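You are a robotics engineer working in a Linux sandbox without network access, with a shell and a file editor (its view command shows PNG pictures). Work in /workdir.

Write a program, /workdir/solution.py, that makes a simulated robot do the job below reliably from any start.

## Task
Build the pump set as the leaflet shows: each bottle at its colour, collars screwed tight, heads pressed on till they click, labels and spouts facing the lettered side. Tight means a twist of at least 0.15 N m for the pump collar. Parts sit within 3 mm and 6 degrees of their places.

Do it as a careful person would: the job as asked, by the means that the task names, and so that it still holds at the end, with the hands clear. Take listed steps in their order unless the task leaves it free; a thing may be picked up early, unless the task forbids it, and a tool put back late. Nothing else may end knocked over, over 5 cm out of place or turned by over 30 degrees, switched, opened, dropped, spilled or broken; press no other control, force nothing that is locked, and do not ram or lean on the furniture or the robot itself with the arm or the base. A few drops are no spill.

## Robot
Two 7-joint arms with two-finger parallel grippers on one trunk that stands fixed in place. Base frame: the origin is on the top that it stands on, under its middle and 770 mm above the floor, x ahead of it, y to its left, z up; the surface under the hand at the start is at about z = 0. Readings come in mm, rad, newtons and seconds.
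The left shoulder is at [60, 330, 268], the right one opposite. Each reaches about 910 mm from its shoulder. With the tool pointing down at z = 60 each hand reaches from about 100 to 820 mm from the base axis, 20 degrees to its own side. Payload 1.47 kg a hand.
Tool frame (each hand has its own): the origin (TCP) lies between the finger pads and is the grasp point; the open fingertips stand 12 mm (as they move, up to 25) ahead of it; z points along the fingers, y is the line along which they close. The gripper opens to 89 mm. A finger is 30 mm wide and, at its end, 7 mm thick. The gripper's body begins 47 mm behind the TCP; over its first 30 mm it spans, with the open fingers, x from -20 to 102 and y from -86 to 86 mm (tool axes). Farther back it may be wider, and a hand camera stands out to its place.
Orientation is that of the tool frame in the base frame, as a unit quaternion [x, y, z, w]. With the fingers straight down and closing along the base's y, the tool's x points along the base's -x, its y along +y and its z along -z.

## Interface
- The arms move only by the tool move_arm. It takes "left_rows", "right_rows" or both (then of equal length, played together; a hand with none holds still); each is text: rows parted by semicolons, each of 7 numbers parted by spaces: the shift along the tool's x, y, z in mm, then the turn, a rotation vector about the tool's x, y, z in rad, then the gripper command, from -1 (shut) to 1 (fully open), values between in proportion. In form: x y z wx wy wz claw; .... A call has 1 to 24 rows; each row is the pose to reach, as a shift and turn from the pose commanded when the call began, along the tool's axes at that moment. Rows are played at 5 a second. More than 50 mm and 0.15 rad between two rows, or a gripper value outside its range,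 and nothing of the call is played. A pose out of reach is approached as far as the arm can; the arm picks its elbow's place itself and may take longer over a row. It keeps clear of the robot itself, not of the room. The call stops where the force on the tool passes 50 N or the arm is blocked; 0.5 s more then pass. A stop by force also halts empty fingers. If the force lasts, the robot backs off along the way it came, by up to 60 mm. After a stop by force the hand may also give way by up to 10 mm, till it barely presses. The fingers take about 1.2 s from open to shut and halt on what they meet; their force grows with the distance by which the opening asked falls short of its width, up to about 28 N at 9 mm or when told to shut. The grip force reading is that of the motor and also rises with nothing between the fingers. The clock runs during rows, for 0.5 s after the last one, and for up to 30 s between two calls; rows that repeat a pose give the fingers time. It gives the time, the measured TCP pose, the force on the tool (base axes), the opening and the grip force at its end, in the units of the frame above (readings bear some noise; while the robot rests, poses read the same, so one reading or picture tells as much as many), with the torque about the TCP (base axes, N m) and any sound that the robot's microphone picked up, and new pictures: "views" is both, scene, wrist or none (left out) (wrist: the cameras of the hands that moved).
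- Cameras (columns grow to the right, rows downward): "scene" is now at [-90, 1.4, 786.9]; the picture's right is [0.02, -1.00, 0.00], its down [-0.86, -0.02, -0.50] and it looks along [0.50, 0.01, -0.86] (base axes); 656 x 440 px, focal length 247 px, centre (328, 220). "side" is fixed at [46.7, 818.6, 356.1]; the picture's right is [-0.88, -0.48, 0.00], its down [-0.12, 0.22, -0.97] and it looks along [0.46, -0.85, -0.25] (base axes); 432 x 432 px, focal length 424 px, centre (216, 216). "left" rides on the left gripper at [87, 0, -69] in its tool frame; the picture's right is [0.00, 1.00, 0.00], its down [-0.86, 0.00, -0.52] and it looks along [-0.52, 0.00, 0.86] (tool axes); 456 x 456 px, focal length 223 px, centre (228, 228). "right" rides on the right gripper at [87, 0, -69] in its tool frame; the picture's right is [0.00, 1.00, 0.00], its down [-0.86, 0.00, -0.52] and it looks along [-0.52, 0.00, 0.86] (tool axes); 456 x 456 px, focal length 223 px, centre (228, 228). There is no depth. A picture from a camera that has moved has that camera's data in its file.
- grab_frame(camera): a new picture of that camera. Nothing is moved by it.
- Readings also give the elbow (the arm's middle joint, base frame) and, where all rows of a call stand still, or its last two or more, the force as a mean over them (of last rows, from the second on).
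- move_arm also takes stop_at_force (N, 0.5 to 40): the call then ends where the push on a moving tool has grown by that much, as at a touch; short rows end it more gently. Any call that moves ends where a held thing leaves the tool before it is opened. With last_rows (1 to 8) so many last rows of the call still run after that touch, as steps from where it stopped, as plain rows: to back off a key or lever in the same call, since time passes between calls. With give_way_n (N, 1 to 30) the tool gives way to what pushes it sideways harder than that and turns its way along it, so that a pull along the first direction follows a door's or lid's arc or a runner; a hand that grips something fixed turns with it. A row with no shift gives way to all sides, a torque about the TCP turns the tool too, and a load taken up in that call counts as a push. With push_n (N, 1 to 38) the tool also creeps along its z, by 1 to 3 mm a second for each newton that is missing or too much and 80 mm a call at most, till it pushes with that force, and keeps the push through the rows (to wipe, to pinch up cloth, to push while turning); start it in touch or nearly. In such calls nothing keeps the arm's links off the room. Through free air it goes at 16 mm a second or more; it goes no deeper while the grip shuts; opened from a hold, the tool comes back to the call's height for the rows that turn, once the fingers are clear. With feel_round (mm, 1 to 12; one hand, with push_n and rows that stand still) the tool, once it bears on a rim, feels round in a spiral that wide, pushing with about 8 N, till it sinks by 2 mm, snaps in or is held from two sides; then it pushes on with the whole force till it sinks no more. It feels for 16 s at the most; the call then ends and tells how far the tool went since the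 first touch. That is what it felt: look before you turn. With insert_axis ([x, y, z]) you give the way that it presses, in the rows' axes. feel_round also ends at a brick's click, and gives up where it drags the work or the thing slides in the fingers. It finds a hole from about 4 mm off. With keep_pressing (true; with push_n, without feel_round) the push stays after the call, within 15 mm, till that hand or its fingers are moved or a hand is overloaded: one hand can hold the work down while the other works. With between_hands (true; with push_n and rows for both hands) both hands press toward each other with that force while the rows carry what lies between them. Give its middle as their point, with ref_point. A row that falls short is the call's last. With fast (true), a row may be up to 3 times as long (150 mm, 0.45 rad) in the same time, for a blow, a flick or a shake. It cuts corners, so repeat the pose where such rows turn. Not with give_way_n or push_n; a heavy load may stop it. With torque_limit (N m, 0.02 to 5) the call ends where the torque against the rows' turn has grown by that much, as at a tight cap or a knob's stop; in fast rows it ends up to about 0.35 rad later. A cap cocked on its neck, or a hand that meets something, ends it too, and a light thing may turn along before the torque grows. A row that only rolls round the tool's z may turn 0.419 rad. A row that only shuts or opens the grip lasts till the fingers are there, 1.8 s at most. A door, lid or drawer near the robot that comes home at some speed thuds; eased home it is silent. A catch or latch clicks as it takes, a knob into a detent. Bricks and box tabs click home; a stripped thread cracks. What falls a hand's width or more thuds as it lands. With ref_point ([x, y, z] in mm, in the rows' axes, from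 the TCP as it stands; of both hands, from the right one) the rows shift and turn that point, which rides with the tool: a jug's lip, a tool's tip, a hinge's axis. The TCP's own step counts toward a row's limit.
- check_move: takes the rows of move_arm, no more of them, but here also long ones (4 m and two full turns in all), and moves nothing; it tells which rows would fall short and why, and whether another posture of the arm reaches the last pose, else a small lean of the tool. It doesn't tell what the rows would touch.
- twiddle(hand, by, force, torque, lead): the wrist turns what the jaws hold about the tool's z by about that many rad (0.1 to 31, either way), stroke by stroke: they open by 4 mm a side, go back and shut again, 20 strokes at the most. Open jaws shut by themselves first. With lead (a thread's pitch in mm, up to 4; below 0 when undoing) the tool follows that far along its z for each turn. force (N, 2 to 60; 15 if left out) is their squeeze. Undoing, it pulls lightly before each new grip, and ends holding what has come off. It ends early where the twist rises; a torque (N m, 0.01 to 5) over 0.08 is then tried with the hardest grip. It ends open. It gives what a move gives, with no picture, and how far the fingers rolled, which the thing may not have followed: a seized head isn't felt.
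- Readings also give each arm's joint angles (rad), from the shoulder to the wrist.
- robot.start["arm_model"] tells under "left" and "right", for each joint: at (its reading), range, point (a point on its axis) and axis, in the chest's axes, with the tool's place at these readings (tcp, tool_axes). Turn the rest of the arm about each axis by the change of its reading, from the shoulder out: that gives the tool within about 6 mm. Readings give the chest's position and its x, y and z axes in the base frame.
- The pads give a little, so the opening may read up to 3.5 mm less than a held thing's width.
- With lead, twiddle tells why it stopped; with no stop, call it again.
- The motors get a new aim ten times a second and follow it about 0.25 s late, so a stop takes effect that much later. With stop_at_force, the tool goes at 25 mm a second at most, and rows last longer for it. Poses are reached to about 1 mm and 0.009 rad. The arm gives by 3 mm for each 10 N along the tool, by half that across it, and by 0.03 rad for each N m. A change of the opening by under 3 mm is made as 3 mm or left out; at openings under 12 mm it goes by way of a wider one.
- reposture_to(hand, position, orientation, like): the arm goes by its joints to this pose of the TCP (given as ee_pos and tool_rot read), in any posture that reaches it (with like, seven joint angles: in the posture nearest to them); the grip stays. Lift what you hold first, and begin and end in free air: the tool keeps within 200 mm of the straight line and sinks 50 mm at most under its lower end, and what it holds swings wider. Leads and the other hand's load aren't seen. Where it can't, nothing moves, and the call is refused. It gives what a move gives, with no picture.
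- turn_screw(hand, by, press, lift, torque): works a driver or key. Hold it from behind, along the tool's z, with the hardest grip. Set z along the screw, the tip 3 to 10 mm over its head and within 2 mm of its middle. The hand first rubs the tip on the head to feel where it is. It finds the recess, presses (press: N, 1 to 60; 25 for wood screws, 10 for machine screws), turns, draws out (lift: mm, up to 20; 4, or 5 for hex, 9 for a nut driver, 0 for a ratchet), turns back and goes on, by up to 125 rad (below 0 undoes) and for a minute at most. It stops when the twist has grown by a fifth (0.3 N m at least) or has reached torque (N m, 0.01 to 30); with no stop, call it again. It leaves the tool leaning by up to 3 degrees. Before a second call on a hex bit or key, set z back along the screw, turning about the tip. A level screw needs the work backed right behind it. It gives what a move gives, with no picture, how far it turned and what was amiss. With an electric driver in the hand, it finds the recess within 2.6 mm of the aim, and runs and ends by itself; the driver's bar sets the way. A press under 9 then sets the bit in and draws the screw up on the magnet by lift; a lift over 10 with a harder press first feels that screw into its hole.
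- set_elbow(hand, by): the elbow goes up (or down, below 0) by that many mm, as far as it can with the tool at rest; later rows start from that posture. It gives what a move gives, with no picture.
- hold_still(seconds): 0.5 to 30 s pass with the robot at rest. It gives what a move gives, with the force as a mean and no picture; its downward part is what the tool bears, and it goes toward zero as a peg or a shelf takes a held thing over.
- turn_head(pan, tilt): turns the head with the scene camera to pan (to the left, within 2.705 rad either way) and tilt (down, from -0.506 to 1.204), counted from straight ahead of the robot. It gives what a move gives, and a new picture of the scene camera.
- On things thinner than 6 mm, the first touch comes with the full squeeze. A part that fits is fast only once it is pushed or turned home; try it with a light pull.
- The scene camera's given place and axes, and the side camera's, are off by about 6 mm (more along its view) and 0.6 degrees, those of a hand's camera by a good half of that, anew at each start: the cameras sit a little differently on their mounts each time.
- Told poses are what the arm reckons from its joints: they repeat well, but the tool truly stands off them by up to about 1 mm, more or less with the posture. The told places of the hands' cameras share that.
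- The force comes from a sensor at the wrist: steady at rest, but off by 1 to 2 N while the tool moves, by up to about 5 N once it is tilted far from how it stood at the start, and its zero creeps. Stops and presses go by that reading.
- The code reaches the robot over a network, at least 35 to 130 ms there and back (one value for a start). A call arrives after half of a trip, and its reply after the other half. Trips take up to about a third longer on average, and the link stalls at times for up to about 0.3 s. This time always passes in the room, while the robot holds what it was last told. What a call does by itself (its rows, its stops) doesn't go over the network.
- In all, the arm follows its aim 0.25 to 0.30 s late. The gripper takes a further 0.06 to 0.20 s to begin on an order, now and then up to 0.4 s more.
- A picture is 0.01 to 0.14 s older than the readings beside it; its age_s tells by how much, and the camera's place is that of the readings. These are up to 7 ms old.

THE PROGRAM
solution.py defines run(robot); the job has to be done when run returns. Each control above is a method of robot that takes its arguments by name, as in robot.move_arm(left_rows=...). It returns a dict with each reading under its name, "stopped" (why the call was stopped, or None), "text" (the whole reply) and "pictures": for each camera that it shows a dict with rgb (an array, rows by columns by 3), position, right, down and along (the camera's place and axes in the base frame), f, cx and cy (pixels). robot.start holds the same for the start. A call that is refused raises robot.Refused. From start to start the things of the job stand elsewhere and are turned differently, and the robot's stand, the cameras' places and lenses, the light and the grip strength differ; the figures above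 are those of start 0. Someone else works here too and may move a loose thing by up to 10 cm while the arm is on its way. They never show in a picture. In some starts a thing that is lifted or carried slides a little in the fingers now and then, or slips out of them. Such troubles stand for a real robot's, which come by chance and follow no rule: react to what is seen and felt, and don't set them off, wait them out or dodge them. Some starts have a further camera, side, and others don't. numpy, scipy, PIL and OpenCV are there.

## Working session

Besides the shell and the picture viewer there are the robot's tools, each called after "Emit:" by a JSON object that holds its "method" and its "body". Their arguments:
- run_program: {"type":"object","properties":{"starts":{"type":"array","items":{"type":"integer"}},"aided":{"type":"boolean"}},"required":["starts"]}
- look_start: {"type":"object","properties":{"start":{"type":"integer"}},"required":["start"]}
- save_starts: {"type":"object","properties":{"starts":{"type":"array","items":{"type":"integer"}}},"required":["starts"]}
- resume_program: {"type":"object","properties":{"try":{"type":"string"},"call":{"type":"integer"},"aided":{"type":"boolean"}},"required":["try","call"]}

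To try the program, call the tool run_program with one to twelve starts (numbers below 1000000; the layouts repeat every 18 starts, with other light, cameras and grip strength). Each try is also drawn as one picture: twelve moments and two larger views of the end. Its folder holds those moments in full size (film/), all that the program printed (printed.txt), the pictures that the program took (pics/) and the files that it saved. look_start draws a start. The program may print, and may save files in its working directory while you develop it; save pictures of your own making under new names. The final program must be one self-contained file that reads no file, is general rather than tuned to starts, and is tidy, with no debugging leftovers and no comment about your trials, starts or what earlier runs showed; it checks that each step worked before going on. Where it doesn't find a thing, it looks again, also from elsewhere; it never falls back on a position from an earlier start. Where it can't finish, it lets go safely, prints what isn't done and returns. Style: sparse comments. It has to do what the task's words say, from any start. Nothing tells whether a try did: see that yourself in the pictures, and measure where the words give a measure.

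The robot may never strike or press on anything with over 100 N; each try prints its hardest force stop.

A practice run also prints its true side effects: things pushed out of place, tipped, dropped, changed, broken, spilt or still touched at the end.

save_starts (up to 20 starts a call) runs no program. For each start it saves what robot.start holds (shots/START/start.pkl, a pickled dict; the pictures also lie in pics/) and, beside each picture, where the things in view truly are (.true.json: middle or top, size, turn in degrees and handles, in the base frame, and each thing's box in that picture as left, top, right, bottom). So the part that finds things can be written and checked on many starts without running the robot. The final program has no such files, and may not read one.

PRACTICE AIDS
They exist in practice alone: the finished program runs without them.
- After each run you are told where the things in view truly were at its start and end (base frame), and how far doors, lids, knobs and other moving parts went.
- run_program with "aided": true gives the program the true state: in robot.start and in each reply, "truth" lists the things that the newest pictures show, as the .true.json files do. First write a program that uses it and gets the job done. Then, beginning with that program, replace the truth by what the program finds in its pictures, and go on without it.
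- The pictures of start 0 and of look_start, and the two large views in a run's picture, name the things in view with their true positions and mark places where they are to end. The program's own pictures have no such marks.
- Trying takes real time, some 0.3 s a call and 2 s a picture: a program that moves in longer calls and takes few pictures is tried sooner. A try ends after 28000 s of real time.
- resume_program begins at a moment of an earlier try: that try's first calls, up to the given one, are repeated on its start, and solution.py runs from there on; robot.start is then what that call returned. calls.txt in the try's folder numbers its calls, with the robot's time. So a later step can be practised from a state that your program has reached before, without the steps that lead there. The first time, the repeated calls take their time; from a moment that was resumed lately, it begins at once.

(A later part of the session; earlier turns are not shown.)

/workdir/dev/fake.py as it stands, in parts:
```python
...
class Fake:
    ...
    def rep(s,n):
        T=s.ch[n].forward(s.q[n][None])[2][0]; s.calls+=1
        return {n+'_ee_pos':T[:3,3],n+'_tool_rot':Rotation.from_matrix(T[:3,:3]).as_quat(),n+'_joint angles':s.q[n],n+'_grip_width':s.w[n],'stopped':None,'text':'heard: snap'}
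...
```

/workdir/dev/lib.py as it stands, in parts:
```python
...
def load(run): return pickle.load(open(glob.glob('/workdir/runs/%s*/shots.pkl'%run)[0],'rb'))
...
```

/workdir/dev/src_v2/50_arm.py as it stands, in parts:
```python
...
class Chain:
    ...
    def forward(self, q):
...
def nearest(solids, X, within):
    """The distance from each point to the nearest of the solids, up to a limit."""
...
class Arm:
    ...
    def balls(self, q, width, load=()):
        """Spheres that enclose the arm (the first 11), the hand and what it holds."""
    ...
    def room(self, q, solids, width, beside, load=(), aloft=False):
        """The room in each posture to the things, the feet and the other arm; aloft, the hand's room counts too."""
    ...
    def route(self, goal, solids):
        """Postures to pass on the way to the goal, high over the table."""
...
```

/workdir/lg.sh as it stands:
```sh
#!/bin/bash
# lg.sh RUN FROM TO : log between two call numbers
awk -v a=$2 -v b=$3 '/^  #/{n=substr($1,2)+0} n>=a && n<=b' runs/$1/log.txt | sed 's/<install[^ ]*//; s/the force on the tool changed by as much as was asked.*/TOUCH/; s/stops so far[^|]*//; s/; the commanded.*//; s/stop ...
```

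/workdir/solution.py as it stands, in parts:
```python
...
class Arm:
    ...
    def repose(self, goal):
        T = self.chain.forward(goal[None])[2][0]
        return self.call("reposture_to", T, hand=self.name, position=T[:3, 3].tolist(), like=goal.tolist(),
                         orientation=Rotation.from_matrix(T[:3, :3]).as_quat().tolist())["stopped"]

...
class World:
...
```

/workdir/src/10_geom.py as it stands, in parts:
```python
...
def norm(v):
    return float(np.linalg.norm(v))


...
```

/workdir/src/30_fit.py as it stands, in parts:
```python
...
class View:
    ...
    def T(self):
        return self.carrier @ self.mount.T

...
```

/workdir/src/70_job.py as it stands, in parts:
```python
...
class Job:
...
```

Emit:
{"method": "run_program", "body": {"starts": [57,60,64,67,68,69], "aided": true}}

```text
start 57: the program ran to its end; ended at 1082 s after 612 calls; force stops 0; side effects: none; picture: runs/024_start57/film.png
truly, at the start (base frame, mm): pump caddy middle [276.0, 51.0, 20.0], turned 38.0 degrees; teal pump bottle middle [315.0, 329.0, 64.0], turned 24.0 degrees; dip tube pump middle [411.0, -177.0, 81.0], turned -85.0 degrees; purple pump bottle middle [440.0, 299.0, 64.0], turned -111.0 degrees; dip tube pump middle [417.0, -239.0, 81.0], turned -85.0 degrees; orange pump bottle middle [197.0, 219.0, 61.0], turned 131.0 degrees; dip tube pump middle [423.0, -301.0, 81.0], turned -85.0 degrees; pump collar middle [360.0, -172.0, 18.0], turned 122.0 degrees; pump head middle [189.0, -164.0, 19.0], turned -129.0 degrees; pump collar middle [337.0, -266.0, 18.0], turned -19.0 degrees; pump head middle [282.0, -235.0, 19.0], turned 1.0 degrees; pump collar middle [329.0, -362.0, 15.0], turned 145.0 degrees;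 pump head middle [229.0, -333.0, 19.0], turned -127.0 degrees; pump parts rack middle [328.0, -248.0, 56.0], turned -85.0 degrees; hair roller middle [300.0, -604.0, 133.0], turned 180.0 degrees; hair roller middle [250.0, -604.0, 133.0], turned 180.0 degrees
truly, at the end (base frame, mm): pump caddy middle [276.0, 51.0, 20.0], turned 38.0 degrees; teal pump bottle middle [217.0, 6.0, 68.0], turned 38.0 degrees; dip tube pump middle [217.0, 5.0, 93.0], turned -9.0 degrees; purple pump bottle middle [275.0, 51.0, 68.0], turned 38.0 degrees; dip tube pump middle [417.0, -239.0, 81.0], turned -85.0 degrees; orange pump bottle middle [336.0, 97.0, 68.0], turned 38.0 degrees; dip tube pump middle [423.0, -301.0, 81.0], turned -85.0 degrees; pump collar middle [360.0, -172.0, 18.0], turned 122.0 degrees; pump head middle [189.0, -164.0, 19.0], turned -129.0 degrees; pump collar middle [337.0, -266.0, 18.0], turned -19.0 degrees; pump head middle [282.0, -235.0, 19.0], turned 1.0 degrees; pump collar middle [329.0, -362.0, 15.0], turned 145.0 degrees; pump head middle [229.0, -333.0, 19.0], turned -127.0 degrees; sand satin eyeshadow palette lid middle [215.0, -684.0, 205.0], turned to -0.0 degrees (shut 0.0, open 115.0); hair roller middle [200.0, -604.0, 133.0], turned 180.0 degrees; sand satin eyeshadow palette middle [215.0, -684.0, 197.0], turned -90.0 degrees
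truly, parts that move: sand satin eyeshadow palette lid turns from 0 (shut) to 115 (open) degrees: -0 at the start, -0 to -0 on the way, -0 at the end
** label
** drop purple bottle [441. 300. 118.]
[217] the teal bottle's label faces another way
** drop teal bottle [217.   5. 141.]
[254] the left hand doesn't get where it should
[264] the teal bottle has turned in the fingers
** drop pump [219.   5. 326.]
[389] the pump slipped from the fingers
[463] the pump has moved
[545] the pump has moved
[625] the pump has moved
[696] the pump has moved
[770] the pump has moved
[845] the pump has moved
[922] the pump has moved
[996] the pump has moved
[1078] the pump has moved
Gave up: the pump has moved.
Not done: the pump of the teal bottle; the pump of the purple bottle; the pump of the orange bottle; the collar of the teal bottle; tightening the teal bottle's collar; the collar of the purple bottle; tightening the purple bottle's collar; the collar of the orange bottle; tightening the orange bottle's collar; the head of the teal bottle; the head of the purple bottle; the head of the orange bottle; the check of the teal bottle's spout; the check of the purple bottle's spout; the check of the orange bottle's spout.

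start 60: the program ran to its end; ended at 1274 s after 712 calls; force stops 0; side effects: none; picture: runs/024_start60/film.png
truly, at the start (base frame, mm): pump caddy middle [341.0, 7.0, 20.0], turned -65.0 degrees; teal pump bottle middle [297.0, 280.0, 64.0], turned -53.0 degrees; dip tube pump middle [403.0, -247.0, 81.0], turned -89.0 degrees; purple pump bottle middle [388.0, 272.0, 64.0], turned 70.0 degrees; dip tube pump middle [404.0, -309.0, 81.0], turned -89.0 degrees; orange pump bottle middle [118.0, 215.0, 24.0], turned 0.0 degrees; dip tube pump middle [406.0, -371.0, 81.0], turned -89.0 degrees; pump collar middle [333.0, -197.0, 16.0], turned 21.0 degrees; pump head middle [210.0, -217.0, 19.0], turned 14.0 degrees; pump collar middle [290.0, -300.0, 18.0], turned 110.0 degrees; pump head middle [225.0, -319.0, 19.0], turned 45.0 degrees; pump collar middle [305.0, -406.0, 18.0], turned -22.0 degrees; pump head middle [226.0, -395.0, 19.0], turned 31.0 degrees; hair roller middle [300.0, -654.0, 133.0], turned -180.0 degrees; pump parts rack middle [314.0, -311.0, 56.0], turned -89.0 degrees; hair roller middle [250.0, -654.0, 133.0], turned -180.0 degrees
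truly, at the end (base frame, mm): pump caddy middle [341.0, 7.0, 20.0], turned -65.0 degrees; teal pump bottle middle [311.0, 75.0, 68.0], turned -63.0 degrees; dip tube pump middle [310.0, 74.0, 93.0], turned -33.0 degrees; purple pump bottle middle [342.0, 7.0, 68.0], turned -65.0 degrees; dip tube pump middle [341.0, 8.0, 93.0], turned -35.0 degrees; orange pump bottle middle [372.0, -59.0, 68.0], turned -65.0 degrees; dip tube pump middle [373.0, -59.0, 93.0], turned 174.0 degrees; pump collar middle [342.0, 7.0, 120.0], turned -84.0 degrees; pump head middle [210.0, -217.0, 19.0], turned 14.0 degrees; pump collar middle [372.0, -352.0, 18.0], turned 103.0 degrees; pump head middle [225.0, -319.0, 19.0], turned 45.0 degrees; pump collar middle [311.0, 75.0, 120.0], turned 45.0 degrees; pump head middle [226.0, -395.0, 19.0], turned 31.0 degrees; hair roller middle [200.0, -654.0, 133.0], turned -180.0 degrees; hair roller middle [250.0, -654.0, 133.0], turned -180.0 degrees; sand satin eyeshadow palette lid middle [215.0, -734.0, 205.0], turned to -0.0 degrees (shut 0.0, open 115.0)
truly, parts that move: sand satin eyeshadow palette lid turns from 0 (shut) to 115 (open) degrees: -0 at the start, -0 to -0 on the way, -0 at the end
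** label
[173] the left arm can't go its way
[256] the purple bottle's label faces another way
** drop purple bottle [341.   8. 138.]
[303] the purple bottle has turned in the fingers
[487] the collar wasn't taken
[708] no collar is within reach
[751] no collar is within reach
[804] no collar is within reach
[895] the collar isn't where it was seen
[972] no collar is within reach
[1011] no collar is within reach
[1098] no collar is within reach
[1171] no collar is within reach
[1210] no collar is within reach
[1261] no collar is within reach
Gave up: no collar is within reach.
Not done: the collar of the orange bottle; tightening the orange bottle's collar; the head of the teal bottle; the head of the purple bottle; the head of the orange bottle; the check of the teal bottle's spout; the check of the purple bottle's spout; the check of the orange bottle's spout.

start 64: the program ran to its end; ended at 492 s after 295 calls; force stops 0; side effects: none; picture: runs/024_start64/film.png
truly, at the start (base frame, mm): pump caddy middle [339.0, 101.0, 20.0], turned 67.0 degrees; teal pump bottle middle [333.0, 368.0, 64.0], turned 86.0 degrees; dip tube pump middle [455.0, -138.0, 81.0], turned -90.0 degrees; purple pump bottle middle [475.0, 324.0, 64.0], turned -57.0 degrees; dip tube pump middle [455.0, -200.0, 81.0], turned -90.0 degrees; orange pump bottle middle [229.0, 385.0, 64.0], turned -14.0 degrees; dip tube pump middle [455.0, -262.0, 81.0], turned -90.0 degrees; pump collar middle [363.0, -86.0, 15.0], turned 45.0 degrees; pump head middle [255.0, -103.0, 19.0], turned 179.0 degrees; pump collar middle [390.0, -182.0, 18.0], turned -2.0 degrees; pump head middle [253.0, -189.0, 19.0], turned 117.0 degrees; pump collar middle [399.0, -269.0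, 18.0], turned -11.0 degrees; pump head middle [196.0, -335.0, 11.0], turned 39.0 degrees; pump parts rack middle [365.0, -200.0, 56.0], turned -90.0 degrees; leaflet middle [659.0, 160.0, 133.0], turned -94.0 degrees; bottle board middle [349.0, 350.0, 4.0], turned -93.0 degrees
truly, at the end (base frame, mm): pump caddy middle [339.0, 101.0, 20.0], turned 67.0 degrees; teal pump bottle middle [310.0, 34.0, 68.0], turned 67.0 degrees; dip tube pump middle [309.0, 34.0, 93.0], turned -155.0 degrees; purple pump bottle middle [338.0, 101.0, 68.0], turned 67.0 degrees; dip tube pump middle [456.0, -199.0, 81.0], turned -94.0 degrees; orange pump bottle middle [368.0, 168.0, 68.0], turned 67.0 degrees; dip tube pump middle [158.0, 184.0, 9.0], turned -97.0 degrees; pump collar middle [363.0, -86.0, 15.0], turned 45.0 degrees; pump head middle [255.0, -103.0, 19.0], turned 179.0 degrees; pump collar middle [390.0, -182.0, 18.0], turned -2.0 degrees; pump head middle [253.0, -189.0, 19.0], turned 117.0 degrees; pump collar middle [399.0, -269.0, 18.0], turned -11.0 degrees; pump head middle [196.0, -335.0, 11.0], turned 39.0 degrees; sand satin eyeshadow palette lid middle [265.0, -634.0, 205.0], turned to -0.0 degrees (shut 0.0, open 115.0); sand satin eyeshadow palette middle [265.0, -634.0, 197.0], turned -90.0 degrees; hair roller middle [250.0, -554.0, 133.0], turned 180.0 degrees
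truly, parts that move: sand satin eyeshadow palette lid turns from 0 (shut) to 115 (open) degrees: -0 at the start, -0 to -0 on the way, -0 at the end
** drop pump [309.  34. 326.]
[227] the pump slipped from the fingers
[299] the pump has moved
[372] the right hand doesn't get where it should
[377] the right hand doesn't get where it should
[382] the right hand doesn't get where it should
[395] the pump can't be brought to its place as it is held
[410] the right hand doesn't get where it should
[416] the right hand doesn't get where it should
** caddy
[420] the caddy has moved
[487] the pump can't be brought to its place as it is held
Gave up: the pump can't be brought to its place as it is held.
Not done: the pump of the teal bottle; the pump of the purple bottle; the pump of the orange bottle; the collar of the teal bottle; tightening the teal bottle's collar; the collar of the purple bottle; tightening the purple bottle's collar; the collar of the orange bottle; tightening the orange bottle's collar; the head of the teal bottle; the head of the purple bottle; the head of the orange bottle; the check of the teal bottle's spout; the check of the purple bottle's spout; the check of the orange bottle's spout.

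start 67: the program ran to its end; ended at 827 s after 463 calls; force stops 1, the hardest at 54 N; side effects: none; picture: runs/024_start67/film.png
truly, at the start (base frame, mm): pump caddy middle [260.0, 206.0, 20.0], turned -159.0 degrees; teal pump bottle middle [262.0, 363.0, 64.0], turned 141.0 degrees; dip tube pump middle [312.0, -79.0, 81.0], turned -90.0 degrees; purple pump bottle middle [342.0, 378.0, 64.0], turned -137.0 degrees; dip tube pump middle [312.0, -141.0, 81.0], turned -90.0 degrees; orange pump bottle middle [166.0, 426.0, 64.0], turned -99.0 degrees; dip tube pump middle [312.0, -203.0, 81.0], turned -90.0 degrees; pump collar middle [239.0, -31.0, 16.0], turned -142.0 degrees; pump head middle [166.0, -30.0, 19.0], turned -180.0 degrees; pump collar middle [182.0, -188.0, 18.0], turned -179.0 degrees; pump head middle [130.0, -123.0, 19.0], turned -33.0 degrees; pump collar middle [250.0, -229.0, 18.0], turned 148.0 degrees; pump head middle [172.0, -238.0, 19.0], turned 81.0 degrees; leaflet middle [560.0, 155.0, 133.0], turned -92.0 degrees; pump parts rack middle [222.0, -141.0, 56.0], turned -90.0 degrees; bottle board middle [264.0, 392.0, 4.0], turned -87.0 degrees
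truly, at the end (base frame, mm): pump caddy middle [260.0, 206.0, 20.0], turned -159.0 degrees; teal pump bottle middle [328.0, 233.0, 68.0], turned -70.0 degrees; dip tube pump middle [312.0, -79.0, 81.0], turned -90.0 degrees; purple pump bottle middle [252.0, 204.0, 78.0], turned -159.0 degrees; dip tube pump middle [312.0, -141.0, 81.0], turned -90.0 degrees; orange pump bottle middle [166.0, 426.0, 64.0], turned -99.0 degrees; dip tube pump middle [312.0, -203.0, 81.0], turned -90.0 degrees; pump collar middle [239.0, -31.0, 16.0], turned -142.0 degrees; pump head middle [166.0, -30.0, 19.0], turned -180.0 degrees; pump collar middle [182.0, -188.0, 18.0], turned -179.0 degrees; pump head middle [130.0, -123.0, 19.0], turned -33.0 degrees; pump collar middle [250.0, -229.0, 18.0], turned 148.0 degrees; pump head middle [172.0, -238.0, 19.0], turned 81.0 degrees; striped box lid middle [205.0, -665.0, 377.0], turned -115.0 degrees; striped box middle [205.0, -665.0, 325.0], turned -115.0 degrees; sand satin eyeshadow palette lid middle [165.0, -584.0, 205.0], turned to -0.0 degrees (shut 0.0, open 115.0)
truly, parts that move: sand satin eyeshadow palette lid turns from 0 (shut) to 115 (open) degrees: -0 at the start, -0 to -0 on the way, -0 at the end; white drawer unit top drawer slides from 0 (shut) to 250 (open) mm: -0 at the start, -0 to -0 on the way, -0 at the end
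[14] the right arm met something on its way
** label
** drop teal bottle [262. 364. 119.]
** drop purple bottle [261. 207. 291.]
[182] the purple bottle slipped from the fingers
[259] no purple bottle is in sight
[327] no purple bottle is in sight
[399] no purple bottle is in sight
[469] no purple bottle is in sight
[541] no purple bottle is in sight
[611] no purple bottle is in sight
[679] no purple bottle is in sight
[751] no purple bottle is in sight
[821] no purple bottle is in sight
Gave up: no purple bottle is in sight.
Not done: the purple bottle in its pocket; the orange bottle in its pocket; the labels to the front; the pump of the teal bottle; the pump of the purple bottle; the pump of the orange bottle; the collar of the teal bottle; tightening the teal bottle's collar; the collar of the purple bottle; tightening the purple bottle's collar; the collar of the orange bottle; tightening the orange bottle's collar; the head of the teal bottle; the head of the purple bottle; the head of the orange bottle; the check of the teal bottle's spout; the check of the purple bottle's spout; the check of the orange bottle's spout.

start 68: the program ran to its end; ended at 1099 s after 678 calls; force stops 0; side effects: none; picture: runs/024_start68/film.png
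truly, at the start (base frame, mm): pump caddy middle [323.0, 21.0, 20.0], turned -143.0 degrees; teal pump bottle middle [367.0, 185.0, 64.0], turned 130.0 degrees; dip tube pump middle [460.0, -261.0, 81.0], turned -108.0 degrees; purple pump bottle middle [459.0, 201.0, 64.0], turned 108.0 degrees; dip tube pump middle [441.0, -320.0, 81.0], turned -108.0 degrees; orange pump bottle middle [280.0, 329.0, 24.0], turned -28.0 degrees; dip tube pump middle [422.0, -379.0, 81.0], turned -108.0 degrees; pump collar middle [351.0, -196.0, 18.0], turned 70.0 degrees; pump head middle [280.0, -195.0, 19.0], turned -10.0 degrees; pump collar middle [360.0, -294.0, 18.0], turned -108.0 degrees; pump head middle [212.0, -251.0, 10.0], turned -116.0 degrees; pump collar middle [335.0, -368.0, 18.0], turned -111.0 degrees; pump head middle [249.0, -347.0, 19.0], turned -13.0 degrees; pump parts rack middle [355.0, -292.0, 56.0], turned -108.0 degrees; leaflet middle [698.0, 53.0, 133.0], turned -87.0 degrees; bottle board middle [366.0, 222.0, 4.0], turned -87.0 degrees
truly, at the end (base frame, mm): pump caddy middle [323.0, 21.0, 20.0], turned -143.0 degrees; teal pump bottle middle [383.0, 65.0, 68.0], turned -143.0 degrees; dip tube pump middle [383.0, 66.0, 93.0], turned -84.0 degrees; purple pump bottle middle [323.0, 21.0, 68.0], turned -141.0 degrees; dip tube pump middle [323.0, 21.0, 93.0], turned -20.0 degrees; orange pump bottle middle [264.0, -23.0, 68.0], turned -143.0 degrees; dip tube pump middle [264.0, -23.0, 93.0], turned -24.0 degrees; pump collar middle [264.0, -23.0, 120.0], turned 72.0 degrees; pump head middle [374.0, 77.0, 161.0], turned -143.0 degrees; pump collar middle [383.0, 65.0, 120.0], turned -165.0 degrees; pump head middle [315.0, 32.0, 161.0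], turned -144.0 degrees; pump collar middle [323.0, 21.0, 120.0], turned -4.0 degrees; pump head middle [256.0, -12.0, 160.0], turned -143.0 degrees; hair roller middle [250.0, -654.0, 133.0], turned 180.0 degrees; hair roller middle [300.0, -654.0, 133.0], turned 180.0 degrees; hair roller middle [350.0, -654.0, 133.0], turned 180.0 degrees
truly, parts that move: sand satin eyeshadow palette lid turns from 0 (shut) to 115 (open) degrees: -0 at the start, -0 to -0 on the way, -0 at the end
** label
** drop teal bottle [368. 185. 116.]
** caddy
[160] the caddy has moved
[308] the teal bottle's label faces another way
** drop teal bottle [383.  65. 140.]
[384] the teal bottle didn't go in
[395] the teal bottle has turned in the fingers
** drop collar [ 334. -367.   58.]
[586] the collar slipped from the fingers
** askew [np.float64(-2.5)]
The pump set is built.

start 69: the program ran to its end; ended at 1332 s after 762 calls; force stops 0; side effects: none; picture: runs/024_start69/film.png
truly, at the start (base frame, mm): pump caddy middle [349.0, 77.0, 20.0], turned -154.0 degrees; teal pump bottle middle [373.0, 325.0, 64.0], turned -176.0 degrees; dip tube pump middle [455.0, -138.0, 81.0], turned -90.0 degrees; purple pump bottle middle [409.0, 195.0, 24.0], turned 136.0 degrees; dip tube pump middle [455.0, -200.0, 81.0], turned -90.0 degrees; orange pump bottle middle [238.0, 329.0, 64.0], turned 45.0 degrees; dip tube pump middle [455.0, -262.0, 81.0], turned -90.0 degrees; pump collar middle [355.0, -120.0, 18.0], turned 165.0 degrees; pump head middle [226.0, -59.0, 9.0], turned -107.0 degrees; pump collar middle [405.0, -241.0, 18.0], turned -156.0 degrees; pump head middle [339.0, -203.0, 19.0], turned 46.0 degrees; pump collar middle [399.0, -295.0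, 18.0], turned -90.0 degrees; pump head middle [320.0, -310.0, 11.0], turned 123.0 degrees; pump parts rack middle [365.0, -200.0, 56.0], turned -90.0 degrees; leaflet middle [690.0, 211.0, 133.0], turned -90.0 degrees; bottle board middle [338.0, 332.0, 4.0], turned -99.0 degrees
truly, at the end (base frame, mm): pump caddy middle [349.0, 77.0, 20.0], turned -154.0 degrees; teal pump bottle middle [416.0, 109.0, 68.0], turned -153.0 degrees; dip tube pump middle [282.0, 45.0, 93.0], turned 158.0 degrees; purple pump bottle middle [349.0, 77.0, 68.0], turned -156.0 degrees; dip tube pump middle [416.0, 110.0, 93.0], turned 177.0 degrees; orange pump bottle middle [283.0, 44.0, 68.0], turned -154.0 degrees; dip tube pump middle [349.0, 78.0, 93.0], turned -66.0 degrees; pump collar middle [416.0, 109.0, 120.0], turned 55.0 degrees; pump head middle [226.0, -59.0, 9.0], turned -107.0 degrees; pump collar middle [349.0, 77.0, 120.0], turned -85.0 degrees; pump head middle [339.0, -203.0, 19.0], turned 46.0 degrees; pump collar middle [448.0, -158.0, 25.0], turned 46.0 degrees; pump head middle [320.0, -310.0, 11.0], turned 123.0 degrees; sand satin eyeshadow palette lid middle [265.0, -634.0, 205.0], turned to -0.0 degrees (shut 0.0, open 115.0); sand satin eyeshadow palette middle [265.0, -634.0, 197.0], turned -90.0 degrees; hair roller middle [250.0, -554.0, 133.0], turned 180.0 degrees
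truly, parts that move: sand satin eyeshadow palette lid turns from 0 (shut) to 115 (open) degrees: -0 at the start, -0 to -0 on the way, -0 at the end
** label
[240] the teal bottle's label faces another way
** drop pump [ 456. -139.  163.]
[311] the pump has turned in the fingers
** caddy
** drop pump [356. 138. 326.]
[382] the caddy has moved
[388] the pump slipped from the fingers
[658] the collar lies awkwardly
[789] the collar slipped from the fingers
[832] the collar isn't where it was seen
[888] the collar isn't where it was seen
[981] no collar is within reach
[1023] the collar isn't where it was seen
[1114] no collar is within reach
[1153] the collar isn't where it was seen
[1208] the collar isn't where it was seen
[1264] the collar isn't where it was seen
[1316] the collar isn't where it was seen
Gave up: the collar isn't where it was seen.
Not done: the collar of the orange bottle; tightening the orange bottle's collar; the head of the teal bottle; the head of the purple bottle; the head of the orange bottle; the check of the teal bottle's spout; the check of the purple bottle's spout; the check of the orange bottle's spout.
```

```bash
cd /workdir; ./lg.sh 024_start67 0 12 330; head -12 runs/024_start67/calls.txt | cut -c1-300; python3 -c "
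import pickle
S=pickle.load(open('runs/024_start67/shots.pkl','rb')); print(len(S))"; ls runs/024_start67 runs/024_start67/film
```

```text
== call 0 t 0 cpu 1 install ['teal bottle', 0]
  #1 [1.5] r repo swing<travel<park<go<peek<survey p[430.8, -165.9, 383.8] w88.9 F[0, 0, 0]  
  #2 [7.0] r repo swing<travel<park<go<peek<survey p[310.8, -327.3, 500.9] w88.9 F[1, 0, 0]  
  #3 [9.6] r repo swing<swing<travel<park<go<peek<su p[346.2, -605.4, 699.2] w88.9 F[-1, 0, -1]  
  #4 [11.8] r repo swing<swing<travel<park<go<peek<su p[218.6, -580.8, 452.3] w88.9 F[0, 0, 0]  | stopped (right hand): the force on the tool passed its limit at 54 N 
  #5 [14.0] r repo swing<swing<travel<park<go<peek<su p[345.8, -605.1, 700.0] w88.9 F[-1, 0, -1]  
!! Setback ('the right arm met something on its way',) swing<swing<travel<park<go<peek<survey
  #6 [16.9] r repo swing<travel<park<go<peek<survey p[511.1, -308.1, 402.2] w88.9 F[0, 0, 0]  
  #7 [19.2] r repo swing<travel<park<go<peek<survey p[200.6, -475.2, 370.6] w88.9 F[0, 0, 0]  
  #8 [21.1] l repo swing<travel<go<peek<survey p[269.8, 190.6, 330.0] w88.9 F[1, 0, 0]  
  #9 [21.9] l mv peek<survey p[269.9, 190.5, 329.8] w88.9 F[1, 0, 0]  
  #10 shot 0 left peek<survey
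  #11 [24.9] l repo swing<travel<go<peek<survey p[439.8, 340.2, 330.2] w88.9 F[0, 0, 0]  
  #12 [25.6] l mv peek<survey p[440.0, 340.2, 330.2] w88.9 F[0, 0, 0]  
1 1.5 s reposture_to
2 7.0 s reposture_to
3 9.6 s reposture_to
4 11.8 s reposture_to
5 14.0 s reposture_to
6 16.9 s reposture_to
7 19.2 s reposture_to
8 21.1 s reposture_to
9 21.9 s move_arm
10 21.9 s grab_frame
11 24.9 s reposture_to
12 25.6 s move_arm
121
runs/024_start67:
calls.txt
film
film.png
log.txt
pics
printed.txt
shots.pkl
snaps.pkl
solution.py

runs/024_start67/film:
00_0s.png
01_25s.png
02_61s.png
03_85s.png
04_133s.png
05_168s.png
06_246s.png
07_315s.png
08_407s.png
09_528s.png
10_741s.png
11_827s.png
```

Emit:
{"method": "look_start", "body": {"start": 67}}

```text
t: 0.0
left_ee_pos: [469.2, 223.6, 279.1]
left_tool_rot: [0.0, 1.0, 0.001, 0.0]
left_wrist_force: [0.0, 0.0, 0.0]
left_moment: [0.0, 0.0, 0.0]
left_grip_width: 88.9
left_gripper_force: 0.1
left_joint angles: [1.337, -0.344, -0.951, 2.082, -0.293, 1.278, -2.641]
left_elbow: [85.1, 408.1, 553.9]
right_ee_pos: [431.1, -166.2, 301.5]
right_tool_rot: [-0.001, 1.0, 0.0, -0.001]
right_wrist_force: [0.0, 0.0, 0.0]
right_moment: [0.0, 0.0, 0.0]
right_grip_width: 88.9
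right_gripper_force: 0.0
right_joint angles: [1.443, -0.414, -0.862, 2.077, -0.316, 1.354, -2.449]
right_elbow: [89.0, -421.0, 550.0]
chest position: [-0.0, -0.1, 268.3]
chest axes: [[1.0, -0.0002, 0.0], [0.0002, 1.0, 0.0], [0.0, 0.0, 1.0]]
head pan, tilt: [0.197, 1.121]
pictures: runs/025_start67/pics/000_scene.png, runs/025_start67/pics/000_right.png, runs/025_start67/pics/000_left.png, runs/025_start67/pics/000_side.png
```

View /workdir/runs/025_start67/pics/000_side.png

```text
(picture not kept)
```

View /workdir/runs/025_start67/pics/000_scene.png

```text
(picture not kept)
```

```bash
cd /workdir/dev; cat > r1.py <<'EOF'
from fake import *
r=Fake(); j=Job(r); L,R=j.arms
for a,q in ((L,[1.337, -0.344, -0.951, 2.082, -0.293, 1.278, -2.641]),(R,[1.443, -0.414, -0.862, 2.077, -0.316, 1.354, -2.449])):
    r.q[a.name]=np.array(q); a.state.update(r.rep(a.name))
print('rest',R.rest.round(2), L.rest.round(2))
solids=j.world.solids()
stops=[R.q]+R.route(R.rest,solids)
for s in stops: print(s.round(2), R.chain.forward(s[None])[2][0][:3,3].round())
def parts(q):
    c,rad=R.balls(q,88.8); out=[]
    out.append((nearest(solids,c[:,1:],140)-rad[1:]).min(1)); out.append((c[:,4:,2]-rad[4:]).min(1)-170)
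    th,sz=L.balls(L.q[None],88.8); sz[:4]+=50
    out.append((np.linalg.norm(c[:,:,None]-th,axis=3)-rad[:,None]-sz).min((1,2)))
    return np.array(out).T
for a,b in [(R.q,R.rest)]+list(zip(stops,stops[1:])):
    q=np.linspace(a,b,9); T=R.chain.forward(q)[2]
    print(np.c_[T[:,:3,3],T[:,:3,2]*100,parts(q),R.room(q,solids,88.8,L.q,aloft=True)].round().astype(int))
EOF
python3 r1.py
```

```text
rest [-0.77 -0.92 -0.02  2.33 -0.01  1.73 -0.78] [-0.77 -0.92 -0.02  2.34 -0.01  1.73 -0.78]
[ 1.44 -0.41 -0.86  2.08 -0.32  1.35 -2.45] [ 431. -166.  302.]
[ 1.46 -0.38 -0.83  1.83 -0.27  1.58 -2.47] [ 431. -166.  384.]
[-0.2  -1.29 -0.13  2.49  0.47  1.17 -0.79] [ 310. -327.  501.]
[-0.77 -0.92 -0.02  2.33 -0.01  1.73 -0.78] [ 200. -475.  370.]
[[ 431 -166  302    0    0 -100   10  115  210   10]
 [ 429 -235  314   -2    4 -100   21  126  284   21]
 [ 415 -298  327   -2    8 -100   34  139  366   34]
 [ 389 -354  341   -1   10 -100   13  153  414   13]
 [ 355 -400  353    2   10  -99   25  165  454   25]
 [ 316 -434  362    4    9 -100   36  176  494   36]
 [ 275 -457  369    4    6 -100   40  182  485   40]
 [ 236 -470  371    3    3 -100   12  184  440   12]
 [ 200 -475  370    0    0 -100    3  184  379    3]]
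[[ 431 -166  302    0    0 -100   10  115  210   10]
 [ 432 -166  312    0    0 -100   21  126  211   21]
 [ 433 -166  322    0    0 -100   31  136  212   31]
 [ 434 -166  332    0    0 -100   41  146  214   41]
 [ 434 -166  343    0    0 -100   44  157  216   44]
 [ 434 -166  353    0    0 -100   44  167  219   44]
 [ 433 -166  363    0    0 -100   44  177  222   44]
 [ 432 -166  373    0    0 -100   45  187  226   45]
 [ 431 -166  384    0    0 -100   45  197  230   45]]
[[ 431 -166  384    0    0 -100   45  197  230   45]
 [ 424 -199  393   -1   16  -99   23  199  276   23]
 [ 411 -229  410    3   31  -95   22  210  319   22]
 [ 395 -256  430   12   43  -90   21  227  364   21]
 [ 376 -278  451   24   50  -83   22  247  408   22]
 [ 356 -296  471   37   52  -77   26  267  447   26]
 [ 336 -309  487   51   50  -70   33  250  455   33]
 [ 321 -319  497   64   43  -63   44  227  459   44]
 [ 310 -327  501   76   32  -57   60  201  461   60]]
[[ 310 -327  501   76   32  -57   60  201  461   60]
 [ 310 -346  479   71   25  -66   55  212  470   55]
 [ 306 -366  458   64   18  -75   51  223  455   51]
 [ 298 -387  438   56   12  -82   47  233  437   47]
 [ 285 -408  419   46    6  -88   43  230  422   43]
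 [ 269 -428  403   35    2  -93   41  214  408   41]
 [ 249 -446  389   24    0  -97   33  201  396   33]
 [ 225 -462  378   12   -1  -99   17  191  386   17]
 [ 200 -475  370    0    0 -100    3  184  379    3]]
```

```bash
cd /workdir; cat src/*.py > solution.py; cat >> solution.py <<'EOF'

def run(robot):
    np.set_printoptions(suppress=True, linewidth=200, precision=2)
    state = dict(robot.start)
    print(list(state))
    print(state['right_joint angles'], state['right_ee_pos'])
    print(state['text'][:600])
    R = Arm(robot, 'right', state); L = Arm(robot, 'left', state); R.other = L
    print(R.chain.low, R.chain.high)
    for g in ([-0.2, -1.29, -0.13, 2.49, 0.47, 1.17, -0.79],):
        g = np.array(g); t = state['t']
        print(R.repose(g), state['t'] - t, R.q, R.q - g, state['right_elbow'], R.chain.forward(g[None])[0][0, 3])
EOF
```

```text
(no output)
```

Emit:
{"method": "resume_program", "body": {"try": "024_start67", "call": 1}}

```text
start 67: the program ran to its end; ended at 7 s after 1 calls; force stops 0; side effects: none; picture: runs/026_start67/film.png
truly, at the start (base frame, mm): pump caddy middle [260.0, 206.0, 20.0], turned -159.0 degrees; teal pump bottle middle [262.0, 363.0, 64.0], turned 141.0 degrees; dip tube pump middle [312.0, -79.0, 81.0], turned -90.0 degrees; purple pump bottle middle [342.0, 378.0, 64.0], turned -137.0 degrees; dip tube pump middle [312.0, -141.0, 81.0], turned -90.0 degrees; orange pump bottle middle [166.0, 426.0, 64.0], turned -99.0 degrees; dip tube pump middle [312.0, -203.0, 81.0], turned -90.0 degrees; pump collar middle [239.0, -31.0, 16.0], turned -142.0 degrees; pump head middle [166.0, -30.0, 19.0], turned -180.0 degrees; pump collar middle [182.0, -188.0, 18.0], turned -179.0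 degrees; pump head middle [130.0, -123.0, 19.0], turned -33.0 degrees; pump collar middle [250.0, -229.0, 18.0], turned 148.0 degrees; pump head middle [172.0, -238.0, 19.0], turned 81.0 degrees; leaflet middle [560.0, 155.0, 133.0], turned -92.0 degrees; pump parts rack middle [222.0, -141.0, 56.0], turned -90.0 degrees; bottle board middle [264.0, 392.0, 4.0], turned -87.0 degrees
truly, at the end (base frame, mm): pump caddy middle [260.0, 206.0, 20.0], turned -159.0 degrees; teal pump bottle middle [262.0, 363.0, 64.0], turned 141.0 degrees; dip tube pump middle [312.0, -79.0, 81.0], turned -90.0 degrees; purple pump bottle middle [342.0, 378.0, 64.0], turned -137.0 degrees; dip tube pump middle [312.0, -141.0, 81.0], turned -90.0 degrees; orange pump bottle middle [166.0, 426.0, 64.0], turned -99.0 degrees; dip tube pump middle [312.0, -203.0, 81.0], turned -90.0 degrees; pump collar middle [239.0, -31.0, 16.0], turned -142.0 degrees; pump head middle [166.0, -30.0, 19.0], turned -180.0 degrees; pump collar middle [182.0, -188.0, 18.0], turned -179.0 degrees; pump head middle [130.0, -123.0, 19.0], turned -33.0 degrees; pump collar middle [250.0, -229.0, 18.0], turned 148.0 degrees; pump head middle [172.0, -238.0, 19.0], turned 81.0 degrees; leaflet middle [560.0, 155.0, 133.0], turned -92.0 degrees; striped box lid middle [205.0, -665.0, 377.0], turned -115.0 degrees; bottle board middle [264.0, 392.0, 4.0], turned -87.0 degrees
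['stopped', 'text', 't', 'left_ee_pos', 'left_tool_rot', 'left_wrist_force', 'left_moment', 'left_grip_width', 'left_gripper_force', 'left_joint angles', 'left_elbow', 'right_ee_pos', 'right_tool_rot', 'right_wrist_force', 'right_moment', 'right_grip_width', 'right_gripper_force', 'right_joint angles', 'right_elbow', 'chest position', 'chest axes', 'head pan, tilt', 'pictures', 'arm_model']
[1.447, -0.375, -0.815, 1.827, -0.269, 1.574, -2.478] [430.8, -165.9, 383.8]
t: 1.5
left_ee_pos: [469.3, 223.6, 279.0]
left_tool_rot: [0.0, 1.0, 0.001, 0.0]
left_wrist_force: [-0.1, 0.0, 0.0]
left_moment: [0.0, -0.02, 0.0]
left_grip_width: 88.9
left_gripper_force: 0.1
left_joint angles: [1.337, -0.342, -0.951, 2.082, -0.291, 1.278, -2.641]
left_elbow: [85.1, 408.1, 553.9]
right_ee_pos: [430.8, -165.9, 383.8]
right_tool_rot: [-0.001, 1.0, 0.001, 0.0]
right_wrist_force: [0.4, 0.1, -0.1]
right_moment: [-0.01, 0.06, 0.0]
right_grip_width: 88.9
right_gripper_force: 0.1
right_joint angles: [1.447, -0.375, -0.815, 1.827, -0.269, 1.574, -2.478]
right_elbow: [88.9, -408.0, 554.
[-3.05 -2.02 -3.05 -0.05 -3.05 -1.66 -3.05] [3.05 2.06 3.05 3.16 3.05 3.11 3.05]
None 5.5 [-0.94 -0.71  0.    2.11 -2.21 -1.48  1.75] [-0.74  0.58  0.13 -0.38 -2.68 -2.65  2.54] [-28.9, -209.0, 524.9] [-203.17 -283.68  399.48]
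```

```bash
cd /workdir; cat src/*.py > solution.py; cat >> solution.py <<'EOF'

def run(robot):
    np.set_printoptions(suppress=True, linewidth=200, precision=2)
    state = dict(robot.start)
    R = Arm(robot, 'right', state); L = Arm(robot, 'left', state); R.other = L; L.other = R
    L.repose(L.rest)
    base = np.array([0.0, -0.7, 0, 2.1, 0, 1.3, 0])
    R.repose(base); print(R.q)
    def test(g):
        t = state['t']
        try: s = R.repose(g)
        except robot.Refused as e: print('REFUSED', g, R.chain.forward(g[None])[0][0, 3].round()); return False
        d = np.abs(R.q - g).max()
        print(s or '', '%.1fs' % (state['t'] - t), g, 'off %.2f' % d, R.q if d > 0.1 else '', R.chain.forward(g[None])[0][0, 3].round())
        return d < 0.3
    for name, dq in (('q2', (0, -0.15, 0, 0.1, 0, 0, 0)), ('q3', (-0.2, 0, 0.3, 0, 0, 0, 0)), ('q3-', (0.3, 0, -0.3, 0, 0, 0, 0)), ('q4', (0, -0.08, 0, 0.2, 0, -0.2, 0)), ('q5', (0, 0, 0, 0, 0.6, 0, 0)), ('q6', (0, 0, 0, 0, 0, -0.55, 0))):
        print(name)
        done = [base]
        for k in range(1, 6):
            g = base + k * np.array(dq)
            if not test(g): break
            done.append(g)
        for g in done[::-2] + [base]:
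            try: R.repose(g)
            except robot.Refused: print('back refused')
EOF
```

```text
(no output)
```

Emit:
{"method": "resume_program", "body": {"try": "024_start67", "call": 1}}

```text
start 67: the program ran to its end; ended at 76 s after 56 calls; force stops 0; side effects: none; picture: runs/027_start67/film.png
truly, at the start (base frame, mm): pump caddy middle [260.0, 206.0, 20.0], turned -159.0 degrees; teal pump bottle middle [262.0, 363.0, 64.0], turned 141.0 degrees; dip tube pump middle [312.0, -79.0, 81.0], turned -90.0 degrees; purple pump bottle middle [342.0, 378.0, 64.0], turned -137.0 degrees; dip tube pump middle [312.0, -141.0, 81.0], turned -90.0 degrees; orange pump bottle middle [166.0, 426.0, 64.0], turned -99.0 degrees; dip tube pump middle [312.0, -203.0, 81.0], turned -90.0 degrees; pump collar middle [239.0, -31.0, 16.0], turned -142.0 degrees; pump head middle [166.0, -30.0, 19.0], turned -180.0 degrees; pump collar middle [182.0, -188.0, 18.0], turned -179.0 degrees; pump head middle [130.0, -123.0, 19.0], turned -33.0 degrees; pump collar middle [250.0, -229.0, 18.0], turned 148.0 degrees; pump head middle [172.0, -238.0, 19.0], turned 81.0 degrees; leaflet middle [560.0, 155.0, 133.0], turned -92.0 degrees; pump parts rack middle [222.0, -141.0, 56.0], turned -90.0 degrees; bottle board middle [264.0, 392.0, 4.0], turned -87.0 degrees
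truly, at the end (base frame, mm): pump caddy middle [260.0, 206.0, 20.0], turned -159.0 degrees; teal pump bottle middle [262.0, 363.0, 64.0], turned 141.0 degrees; dip tube pump middle [312.0, -79.0, 81.0], turned -90.0 degrees; purple pump bottle middle [342.0, 378.0, 64.0], turned -137.0 degrees; dip tube pump middle [312.0, -141.0, 81.0], turned -90.0 degrees; orange pump bottle middle [166.0, 426.0, 64.0], turned -99.0 degrees; dip tube pump middle [312.0, -203.0, 81.0], turned -90.0 degrees; pump collar middle [239.0, -31.0, 16.0], turned -142.0 degrees; pump head middle [166.0, -30.0, 19.0], turned -180.0 degrees; pump collar middle [182.0, -188.0, 18.0], turned -179.0 degrees; pump head middle [130.0, -123.0, 19.0], turned -33.0 degrees; pump collar middle [250.0, -229.0, 18.0], turned 148.0 degrees; pump head middle [172.0, -238.0, 19.0], turned 81.0 degrees; bottle board middle [264.0, 392.0, 4.0], turned -87.0 degrees; striped box lid middle [205.0, -665.0, 377.0], turned -115.0 degrees; hair roller middle [250.0, -504.0, 133.0], turned 180.0 degrees
[ 0.  -0.7 -0.   2.1  0.   1.3  0. ]
q2
 1.0s [ 0.   -0.85  0.    2.2   0.    1.3   0.  ] off 0.00  [-126. -330.  501.]
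 0.9s [ 0.  -1.   0.   2.3  0.   1.3  0. ] off 0.00  [-158. -330.  471.]
 1.0s [ 0.   -1.15  0.    2.4   0.    1.3   0.  ] off 0.00  [-186. -330.  436.]
 0.9s [ 0.  -1.3  0.   2.5  0.   1.3  0. ] off 0.00  [-208. -330.  397.]
 1.0s [ 0.   -1.45  0.    2.6   0.    1.3   0.  ] off 0.00  [-225. -330.  356.]
q3
 1.1s [-0.2 -0.7  0.3  2.1  0.   1.3  0. ] off 0.01  [ -84. -285.  525.]
 1.1s [-0.4 -0.7  0.6  2.1  0.   1.3  0. ] off 0.03  [ -72. -242.  520.]
 1.1s [-0.6 -0.7  0.9  2.1  0.   1.3  0. ] off 0.00  [ -52. -204.  513.]
 1.4s [-0.8 -0.7  1.2  2.1  0.   1.3  0. ] off 0.04  [ -26. -171.  505.]
 1.1s [-1.  -0.7  1.5  2.1  0.   1.3  0. ] off 0.02  [   4. -145.  495.]
q3-
 1.1s [ 0.3 -0.7 -0.3  2.1  0.   1.3  0. ] off 0.01  [ -79. -389.  525.]
 1.1s [ 0.6 -0.7 -0.6  2.1  0.   1.3  0. ] off 0.01  [ -52. -442.  520.]
 1.1s [ 0.9 -0.7 -0.9  2.1  0.   1.3  0. ] off 0.04  [ -10. -484.  513.]
 1.2s [ 1.2 -0.7 -1.2  2.1  0.   1.3  0. ] off 0.04  [  42. -510.  505.]
stopped (right hand): the arm was blocked (forearm on something outside); the commanded pose is now the measured one 1.9s [ 1.5 -0.7 -1.5  2.1  0.   1.3  0. ] off 0.19 [ 1.31 -0.56 -1.38  2.08  0.12  1.31 -0.1 ] [  99. -519.  495.]
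q4
 1.0s [ 0.   -0.78  0.    2.3   0.    1.1   0.  ] off 0.00  [-109. -330.  514.]
 1.0s [ 0.   -0.86  0.    2.5   0.    0.9   0.  ] off 0.01  [-128. -330.  499.]
 1.0s [ 0.   -0.94  0.    2.7   0.    0.7   0.  ] off 0.00  [-146. -330.  483.]
 1.0s [ 0.   -1.02  0.    2.9   0.    0.5   0.  ] off 0.01  [-162. -330.  466.]
 1.0s [ 0.  -1.1  0.   3.1  0.   0.3  0. ] off 0.01  [-177. -330.  448.]
q5
 1.4s [ 0.  -0.7  0.   2.1  0.6  1.3  0. ] off 0.01  [ -89. -330.  526.]
 1.4s [ 0.  -0.7  0.   2.1  1.2  1.3  0. ] off 0.03  [ -89. -330.  526.]
 1.5s [ 0.  -0.7  0.   2.1  1.8  1.3  0. ] off 0.03  [ -89. -330.  526.]
 1.4s [ 0.  -0.7  0.   2.1  2.4  1.3  0. ] off 0.04  [ -89. -330.  526.]
 1.7s [ 0.  -0.7  0.   2.1  3.   1.3  0. ] off 0.03  [ -89. -330.  526.]
q6
 1.4s [ 0.   -0.7   0.    2.1   0.    0.75  0.  ] off 0.01  [ -89. -330.  526.]
 1.4s [ 0.  -0.7  0.   2.1  0.   0.2  0. ] off 0.00  [ -89. -330.  526.]
 1.4s [ 0.   -0.7   0.    2.1   0.   -0.35  0.  ] off 0.00  [ -89. -330.  526.]
 1.4s [ 0.  -0.7  0.   2.1  0.  -0.9  0. ] off 0.01  [ -89. -330.  526.]
 1.4s [ 0.   -0.7   0.    2.1   0.   -1.45  0.  ] off 0.01  [ -89. -330.  526.]
```

```bash
cd /workdir; cat src/*.py > solution.py; cat >> solution.py <<'EOF'

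def run(robot):
    np.set_printoptions(suppress=True, linewidth=200, precision=1)
    state = dict(robot.start)
    R = Arm(robot, 'right', state); L = Arm(robot, 'left', state); R.other = L; L.other = R
    L.repose(L.rest)
    rng = np.random.default_rng(0); solids = World().solids(); n = 0
    while n < 70:
        scale = rng.choice([0.5, 1, 2])
        g = np.clip(R.q + scale * rng.uniform(-1, 1, 7) * (1, .5, .8, .5, 1, 1, 1.5), R.chain.low + .2, R.chain.high - .2)
        qs = np.linspace(R.q, g, 15); at = R.chain.forward(qs)[2][:, :3, 3]
        bow = np.linalg.norm(at - np.linspace(at[0], at[-1], 15), axis=1).max()
        if bow > 170 or at[:, 2].min() < min(at[0, 2], at[-1, 2]) - 40 or at[-1, 2] > 560 or at[-1, 0] < 200 or g[1] < -1.4: continue
        if R.room(qs[2:], solids, 88.8, L.q, aloft=True).min() < 0: continue
        if scale < 2 and rng.random() < 0.8: continue
        n += 1; q = R.q
        try: s = R.repose(g)
        except robot.Refused: print('REFUSED', q, g, 'bow %.0f' % bow); continue
        d = np.abs(R.q - g).max()
        if d > 0.1 or s: print('OFF %.2f' % d, q, g, R.q, 'bow %.0f' % bow, (s or '')[:60])
        else: print('%.1f/%.1f' % (np.abs(q - g)[:6].max(), abs(q - g)[6]), end=' ')
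EOF
```

```text
(no output)
```

Emit:
{"method": "resume_program", "body": {"try": "024_start67", "call": 1}}

```text
start 67: the program ran to its end; ended at 133 s after 71 calls; force stops 2, the hardest at 66 N; side effects: none; picture: runs/028_start67/film.png
truly, at the start (base frame, mm): pump caddy middle [260.0, 206.0, 20.0], turned -159.0 degrees; teal pump bottle middle [262.0, 363.0, 64.0], turned 141.0 degrees; dip tube pump middle [312.0, -79.0, 81.0], turned -90.0 degrees; purple pump bottle middle [342.0, 378.0, 64.0], turned -137.0 degrees; dip tube pump middle [312.0, -141.0, 81.0], turned -90.0 degrees; orange pump bottle middle [166.0, 426.0, 64.0], turned -99.0 degrees; dip tube pump middle [312.0, -203.0, 81.0], turned -90.0 degrees; pump collar middle [239.0, -31.0, 16.0], turned -142.0 degrees; pump head middle [166.0, -30.0, 19.0], turned -180.0 degrees; pump collar middle [182.0, -188.0, 18.0], turned -179.0 degrees; pump head middle [130.0, -123.0, 19.0], turned -33.0 degrees; pump collar middle [250.0, -229.0, 18.0], turned 148.0 degrees; pump head middle [172.0, -238.0, 19.0], turned 81.0 degrees; leaflet middle [560.0, 155.0, 133.0], turned -92.0 degrees; pump parts rack middle [222.0, -141.0, 56.0], turned -90.0 degrees; bottle board middle [264.0, 392.0, 4.0], turned -87.0 degrees
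truly, at the end (base frame, mm): pump caddy middle [260.0, 206.0, 20.0], turned -159.0 degrees; teal pump bottle middle [262.0, 363.0, 64.0], turned 141.0 degrees; dip tube pump middle [312.0, -79.0, 81.0], turned -90.0 degrees; purple pump bottle middle [342.0, 378.0, 64.0], turned -137.0 degrees; dip tube pump middle [312.0, -141.0, 81.0], turned -90.0 degrees; orange pump bottle middle [166.0, 426.0, 64.0], turned -99.0 degrees; dip tube pump middle [312.0, -203.0, 81.0], turned -90.0 degrees; pump collar middle [239.0, -31.0, 16.0], turned -142.0 degrees; pump head middle [166.0, -30.0, 19.0], turned -180.0 degrees; pump collar middle [182.0, -188.0, 18.0], turned -179.0 degrees; pump head middle [130.0, -123.0, 19.0], turned -33.0 degrees; pump collar middle [250.0, -229.0, 18.0], turned 148.0 degrees; pump head middle [172.0, -238.0, 19.0], turned 81.0 degrees; bottle board middle [264.0, 392.0, 4.0], turned -87.0 degrees; pump parts rack middle [222.0, -141.0, 56.0], turned -90.0 degrees
truly, parts that move: white drawer unit top drawer slides from 0 (shut) to 250 (open) mm: -0 at the start, -0 to -0 on the way, 0 at the end
.3  1.6 -1.3  1.1 -1.6] [ 2.  -0.  -0.9  2.1 -1.2  0.7 -2.7] [ 1.8 -0.  -0.7  2.1 -1.2  0.7 -2.7] bow 126 
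0.2/0.1 OFF 0.10 [ 1.9  0.  -0.6  1.9 -1.2  1.  -2.9] [ 2.  -0.2 -0.8  1.9 -1.2  0.8 -2.7] [ 1.9 -0.2 -0.8  1.9 -1.2  0.7 -2.7] bow 7 
0.3/0.4 0.3/0.6 0.4/1.9 0.8/1.4 OFF 0.13 [ 1.7 -0.1 -0.9  1.9 -1.1  0.9 -2.4] [ 2.1  0.1 -1.2  1.9 -1.6  0.5 -2.9] [ 2.   0.1 -1.1  1.9 -1.6  0.6 -2.9] bow 19 
1.3/0.0 0.9/0.4 OFF 0.13 [ 2.9 -0.5 -1.7  2.1 -2.8  1.4 -2.3] [ 2.9 -0.2 -2.3  1.9 -2.6  1.  -2. ] [ 2.7 -0.2 -2.2  1.9 -2.7  1.  -2.1] bow 47 
0.4/0.6 1.7/0.2 1.9/0.7 OFF 0.12 [ 1.8  0.5 -0.9  1.3  0.2  0.7 -1.8] [ 2.6 -0.1 -1.8  1.8  1.3  1.4 -2.9] [ 2.5 -0.2 -1.7  1.8  1.2  1.3 -2.8] bow 24 
1.2/3.0 REFUSED [ 1.2  0.2 -1.3  1.1 -0.   2.3  0.2] [ 0.7  1.  -1.3  0.2  1.5  1.2  1.5] bow 62
OFF 0.15 [ 1.2  0.2 -1.3  1.1 -0.   2.3  0.2] [ 2.9 -0.2 -2.2  1.7  1.1  1.8 -0.2] [ 2.7 -0.2 -2.1  1.7  1.   1.8 -0.2] bow 32 
REFUSED [ 2.7 -0.2 -2.1  1.7  1.   1.8 -0.2] [ 1.7  0.4 -1.5  2.3  2.5  2.  -1.6] bow 103
0.6/1.2 REFUSED [ 2.3 -0.7 -1.8  2.   0.5  2.4  1.1] [ 2.4 -0.3 -1.7  1.7  0.3  2.9  1.7] bow 12
1.5/0.4 0.5/0.6 0.5/0.5 0.4/0.4 0.8/1.0 0.7/1.4 0.4/0.1 1.0/0.5 OFF 0.31 [ 0.6  0.5 -1.2  1.7 -1.2 -0.7 -0.1] [ 0.9  0.3 -0.8  1.9 -1.  -0.7  0.1] [ 0.6  0.5 -1.1  1.7 -1.2 -0.7 -0.1] bow 28 stopped (right hand): the force on the tool passed its limit
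OFF 1.18 [ 0.6  0.5 -1.1  1.7 -1.2 -0.7 -0.1] [ 0.5  1.  -0.7  1.1  0.1 -1.4  1. ] [ 0.6  0.3 -0.9  1.8 -1.1 -0.5 -0.2] bow 81 stopped (right hand): the force on the tool passed its limit
1.5/0.0 0.3/0.3 1.0/0.1 OFF 0.14 [-1.  -0.3  0.5  1.8 -2.4 -1.4 -0. ] [-1.1 -0.1  0.8  2.  -2.2 -1.5  0.4] [-1.  -0.1  0.7  2.  -2.2 -1.4  0.5] bow 10 
OFF 0.17 [-1.  -0.1  0.7  2.  -2.2 -1.4  0.5] [-0.8  0.   0.5  2.1 -1.8 -1.5  0. ] [-0.9  0.   0.7  2.1 -1.8 -1.4  0. ] bow 6 
OFF 0.22 [-0.9  0.   0.7  2.1 -1.8 -1.4  0. ] [-0.7 -0.   0.4  2.2 -1.4 -1.3 -0. ] [-0.9 -0.   0.6  2.2 -1.4 -1.3  0. ] bow 8 
1.4/2.3 0.3/0.2 0.4/0.3 1.0/1.0 0.6/0.7 0.5/0.7 0.9/1.2 0.5/0.5 0.3/0.4 0.3/0.1 0.8/0.4 0.1/0.1 0.5/0.0 0.4/0.3 1.8/1.1 OFF 0.11 [ 0.   0.4  1.1  1.9  0.7  0.3 -2.9] [ 0.   0.2  0.9  1.9  1.2 -0.2 -2.7] [ 0.1  0.2  0.9  1.9  1.1 -0.2 -2.6] bow 21 
OFF 0.16 [ 0.1  0.2  0.9  1.9  1.1 -0.2 -2.6] [-0.1  0.1  0.6  2.1  1.1 -0.1 -2.9] [-0.3  0.1  0.8  2.1  1.1 -0.1 -2.8] bow 13 
0.5/0.0 0.3/0.4 1.4/0.4 OFF 3.20 [-1.4  0.   1.8  2.4  1.  -1.1 -2.9] [-0.8 -0.4  1.1  3.   0.8 -1.5 -2.9] [-0.5 -1.2  0.7  2.9 -2.4  0.5  0.2] bow 26 
0.6/1.6 1.5/0.9
```

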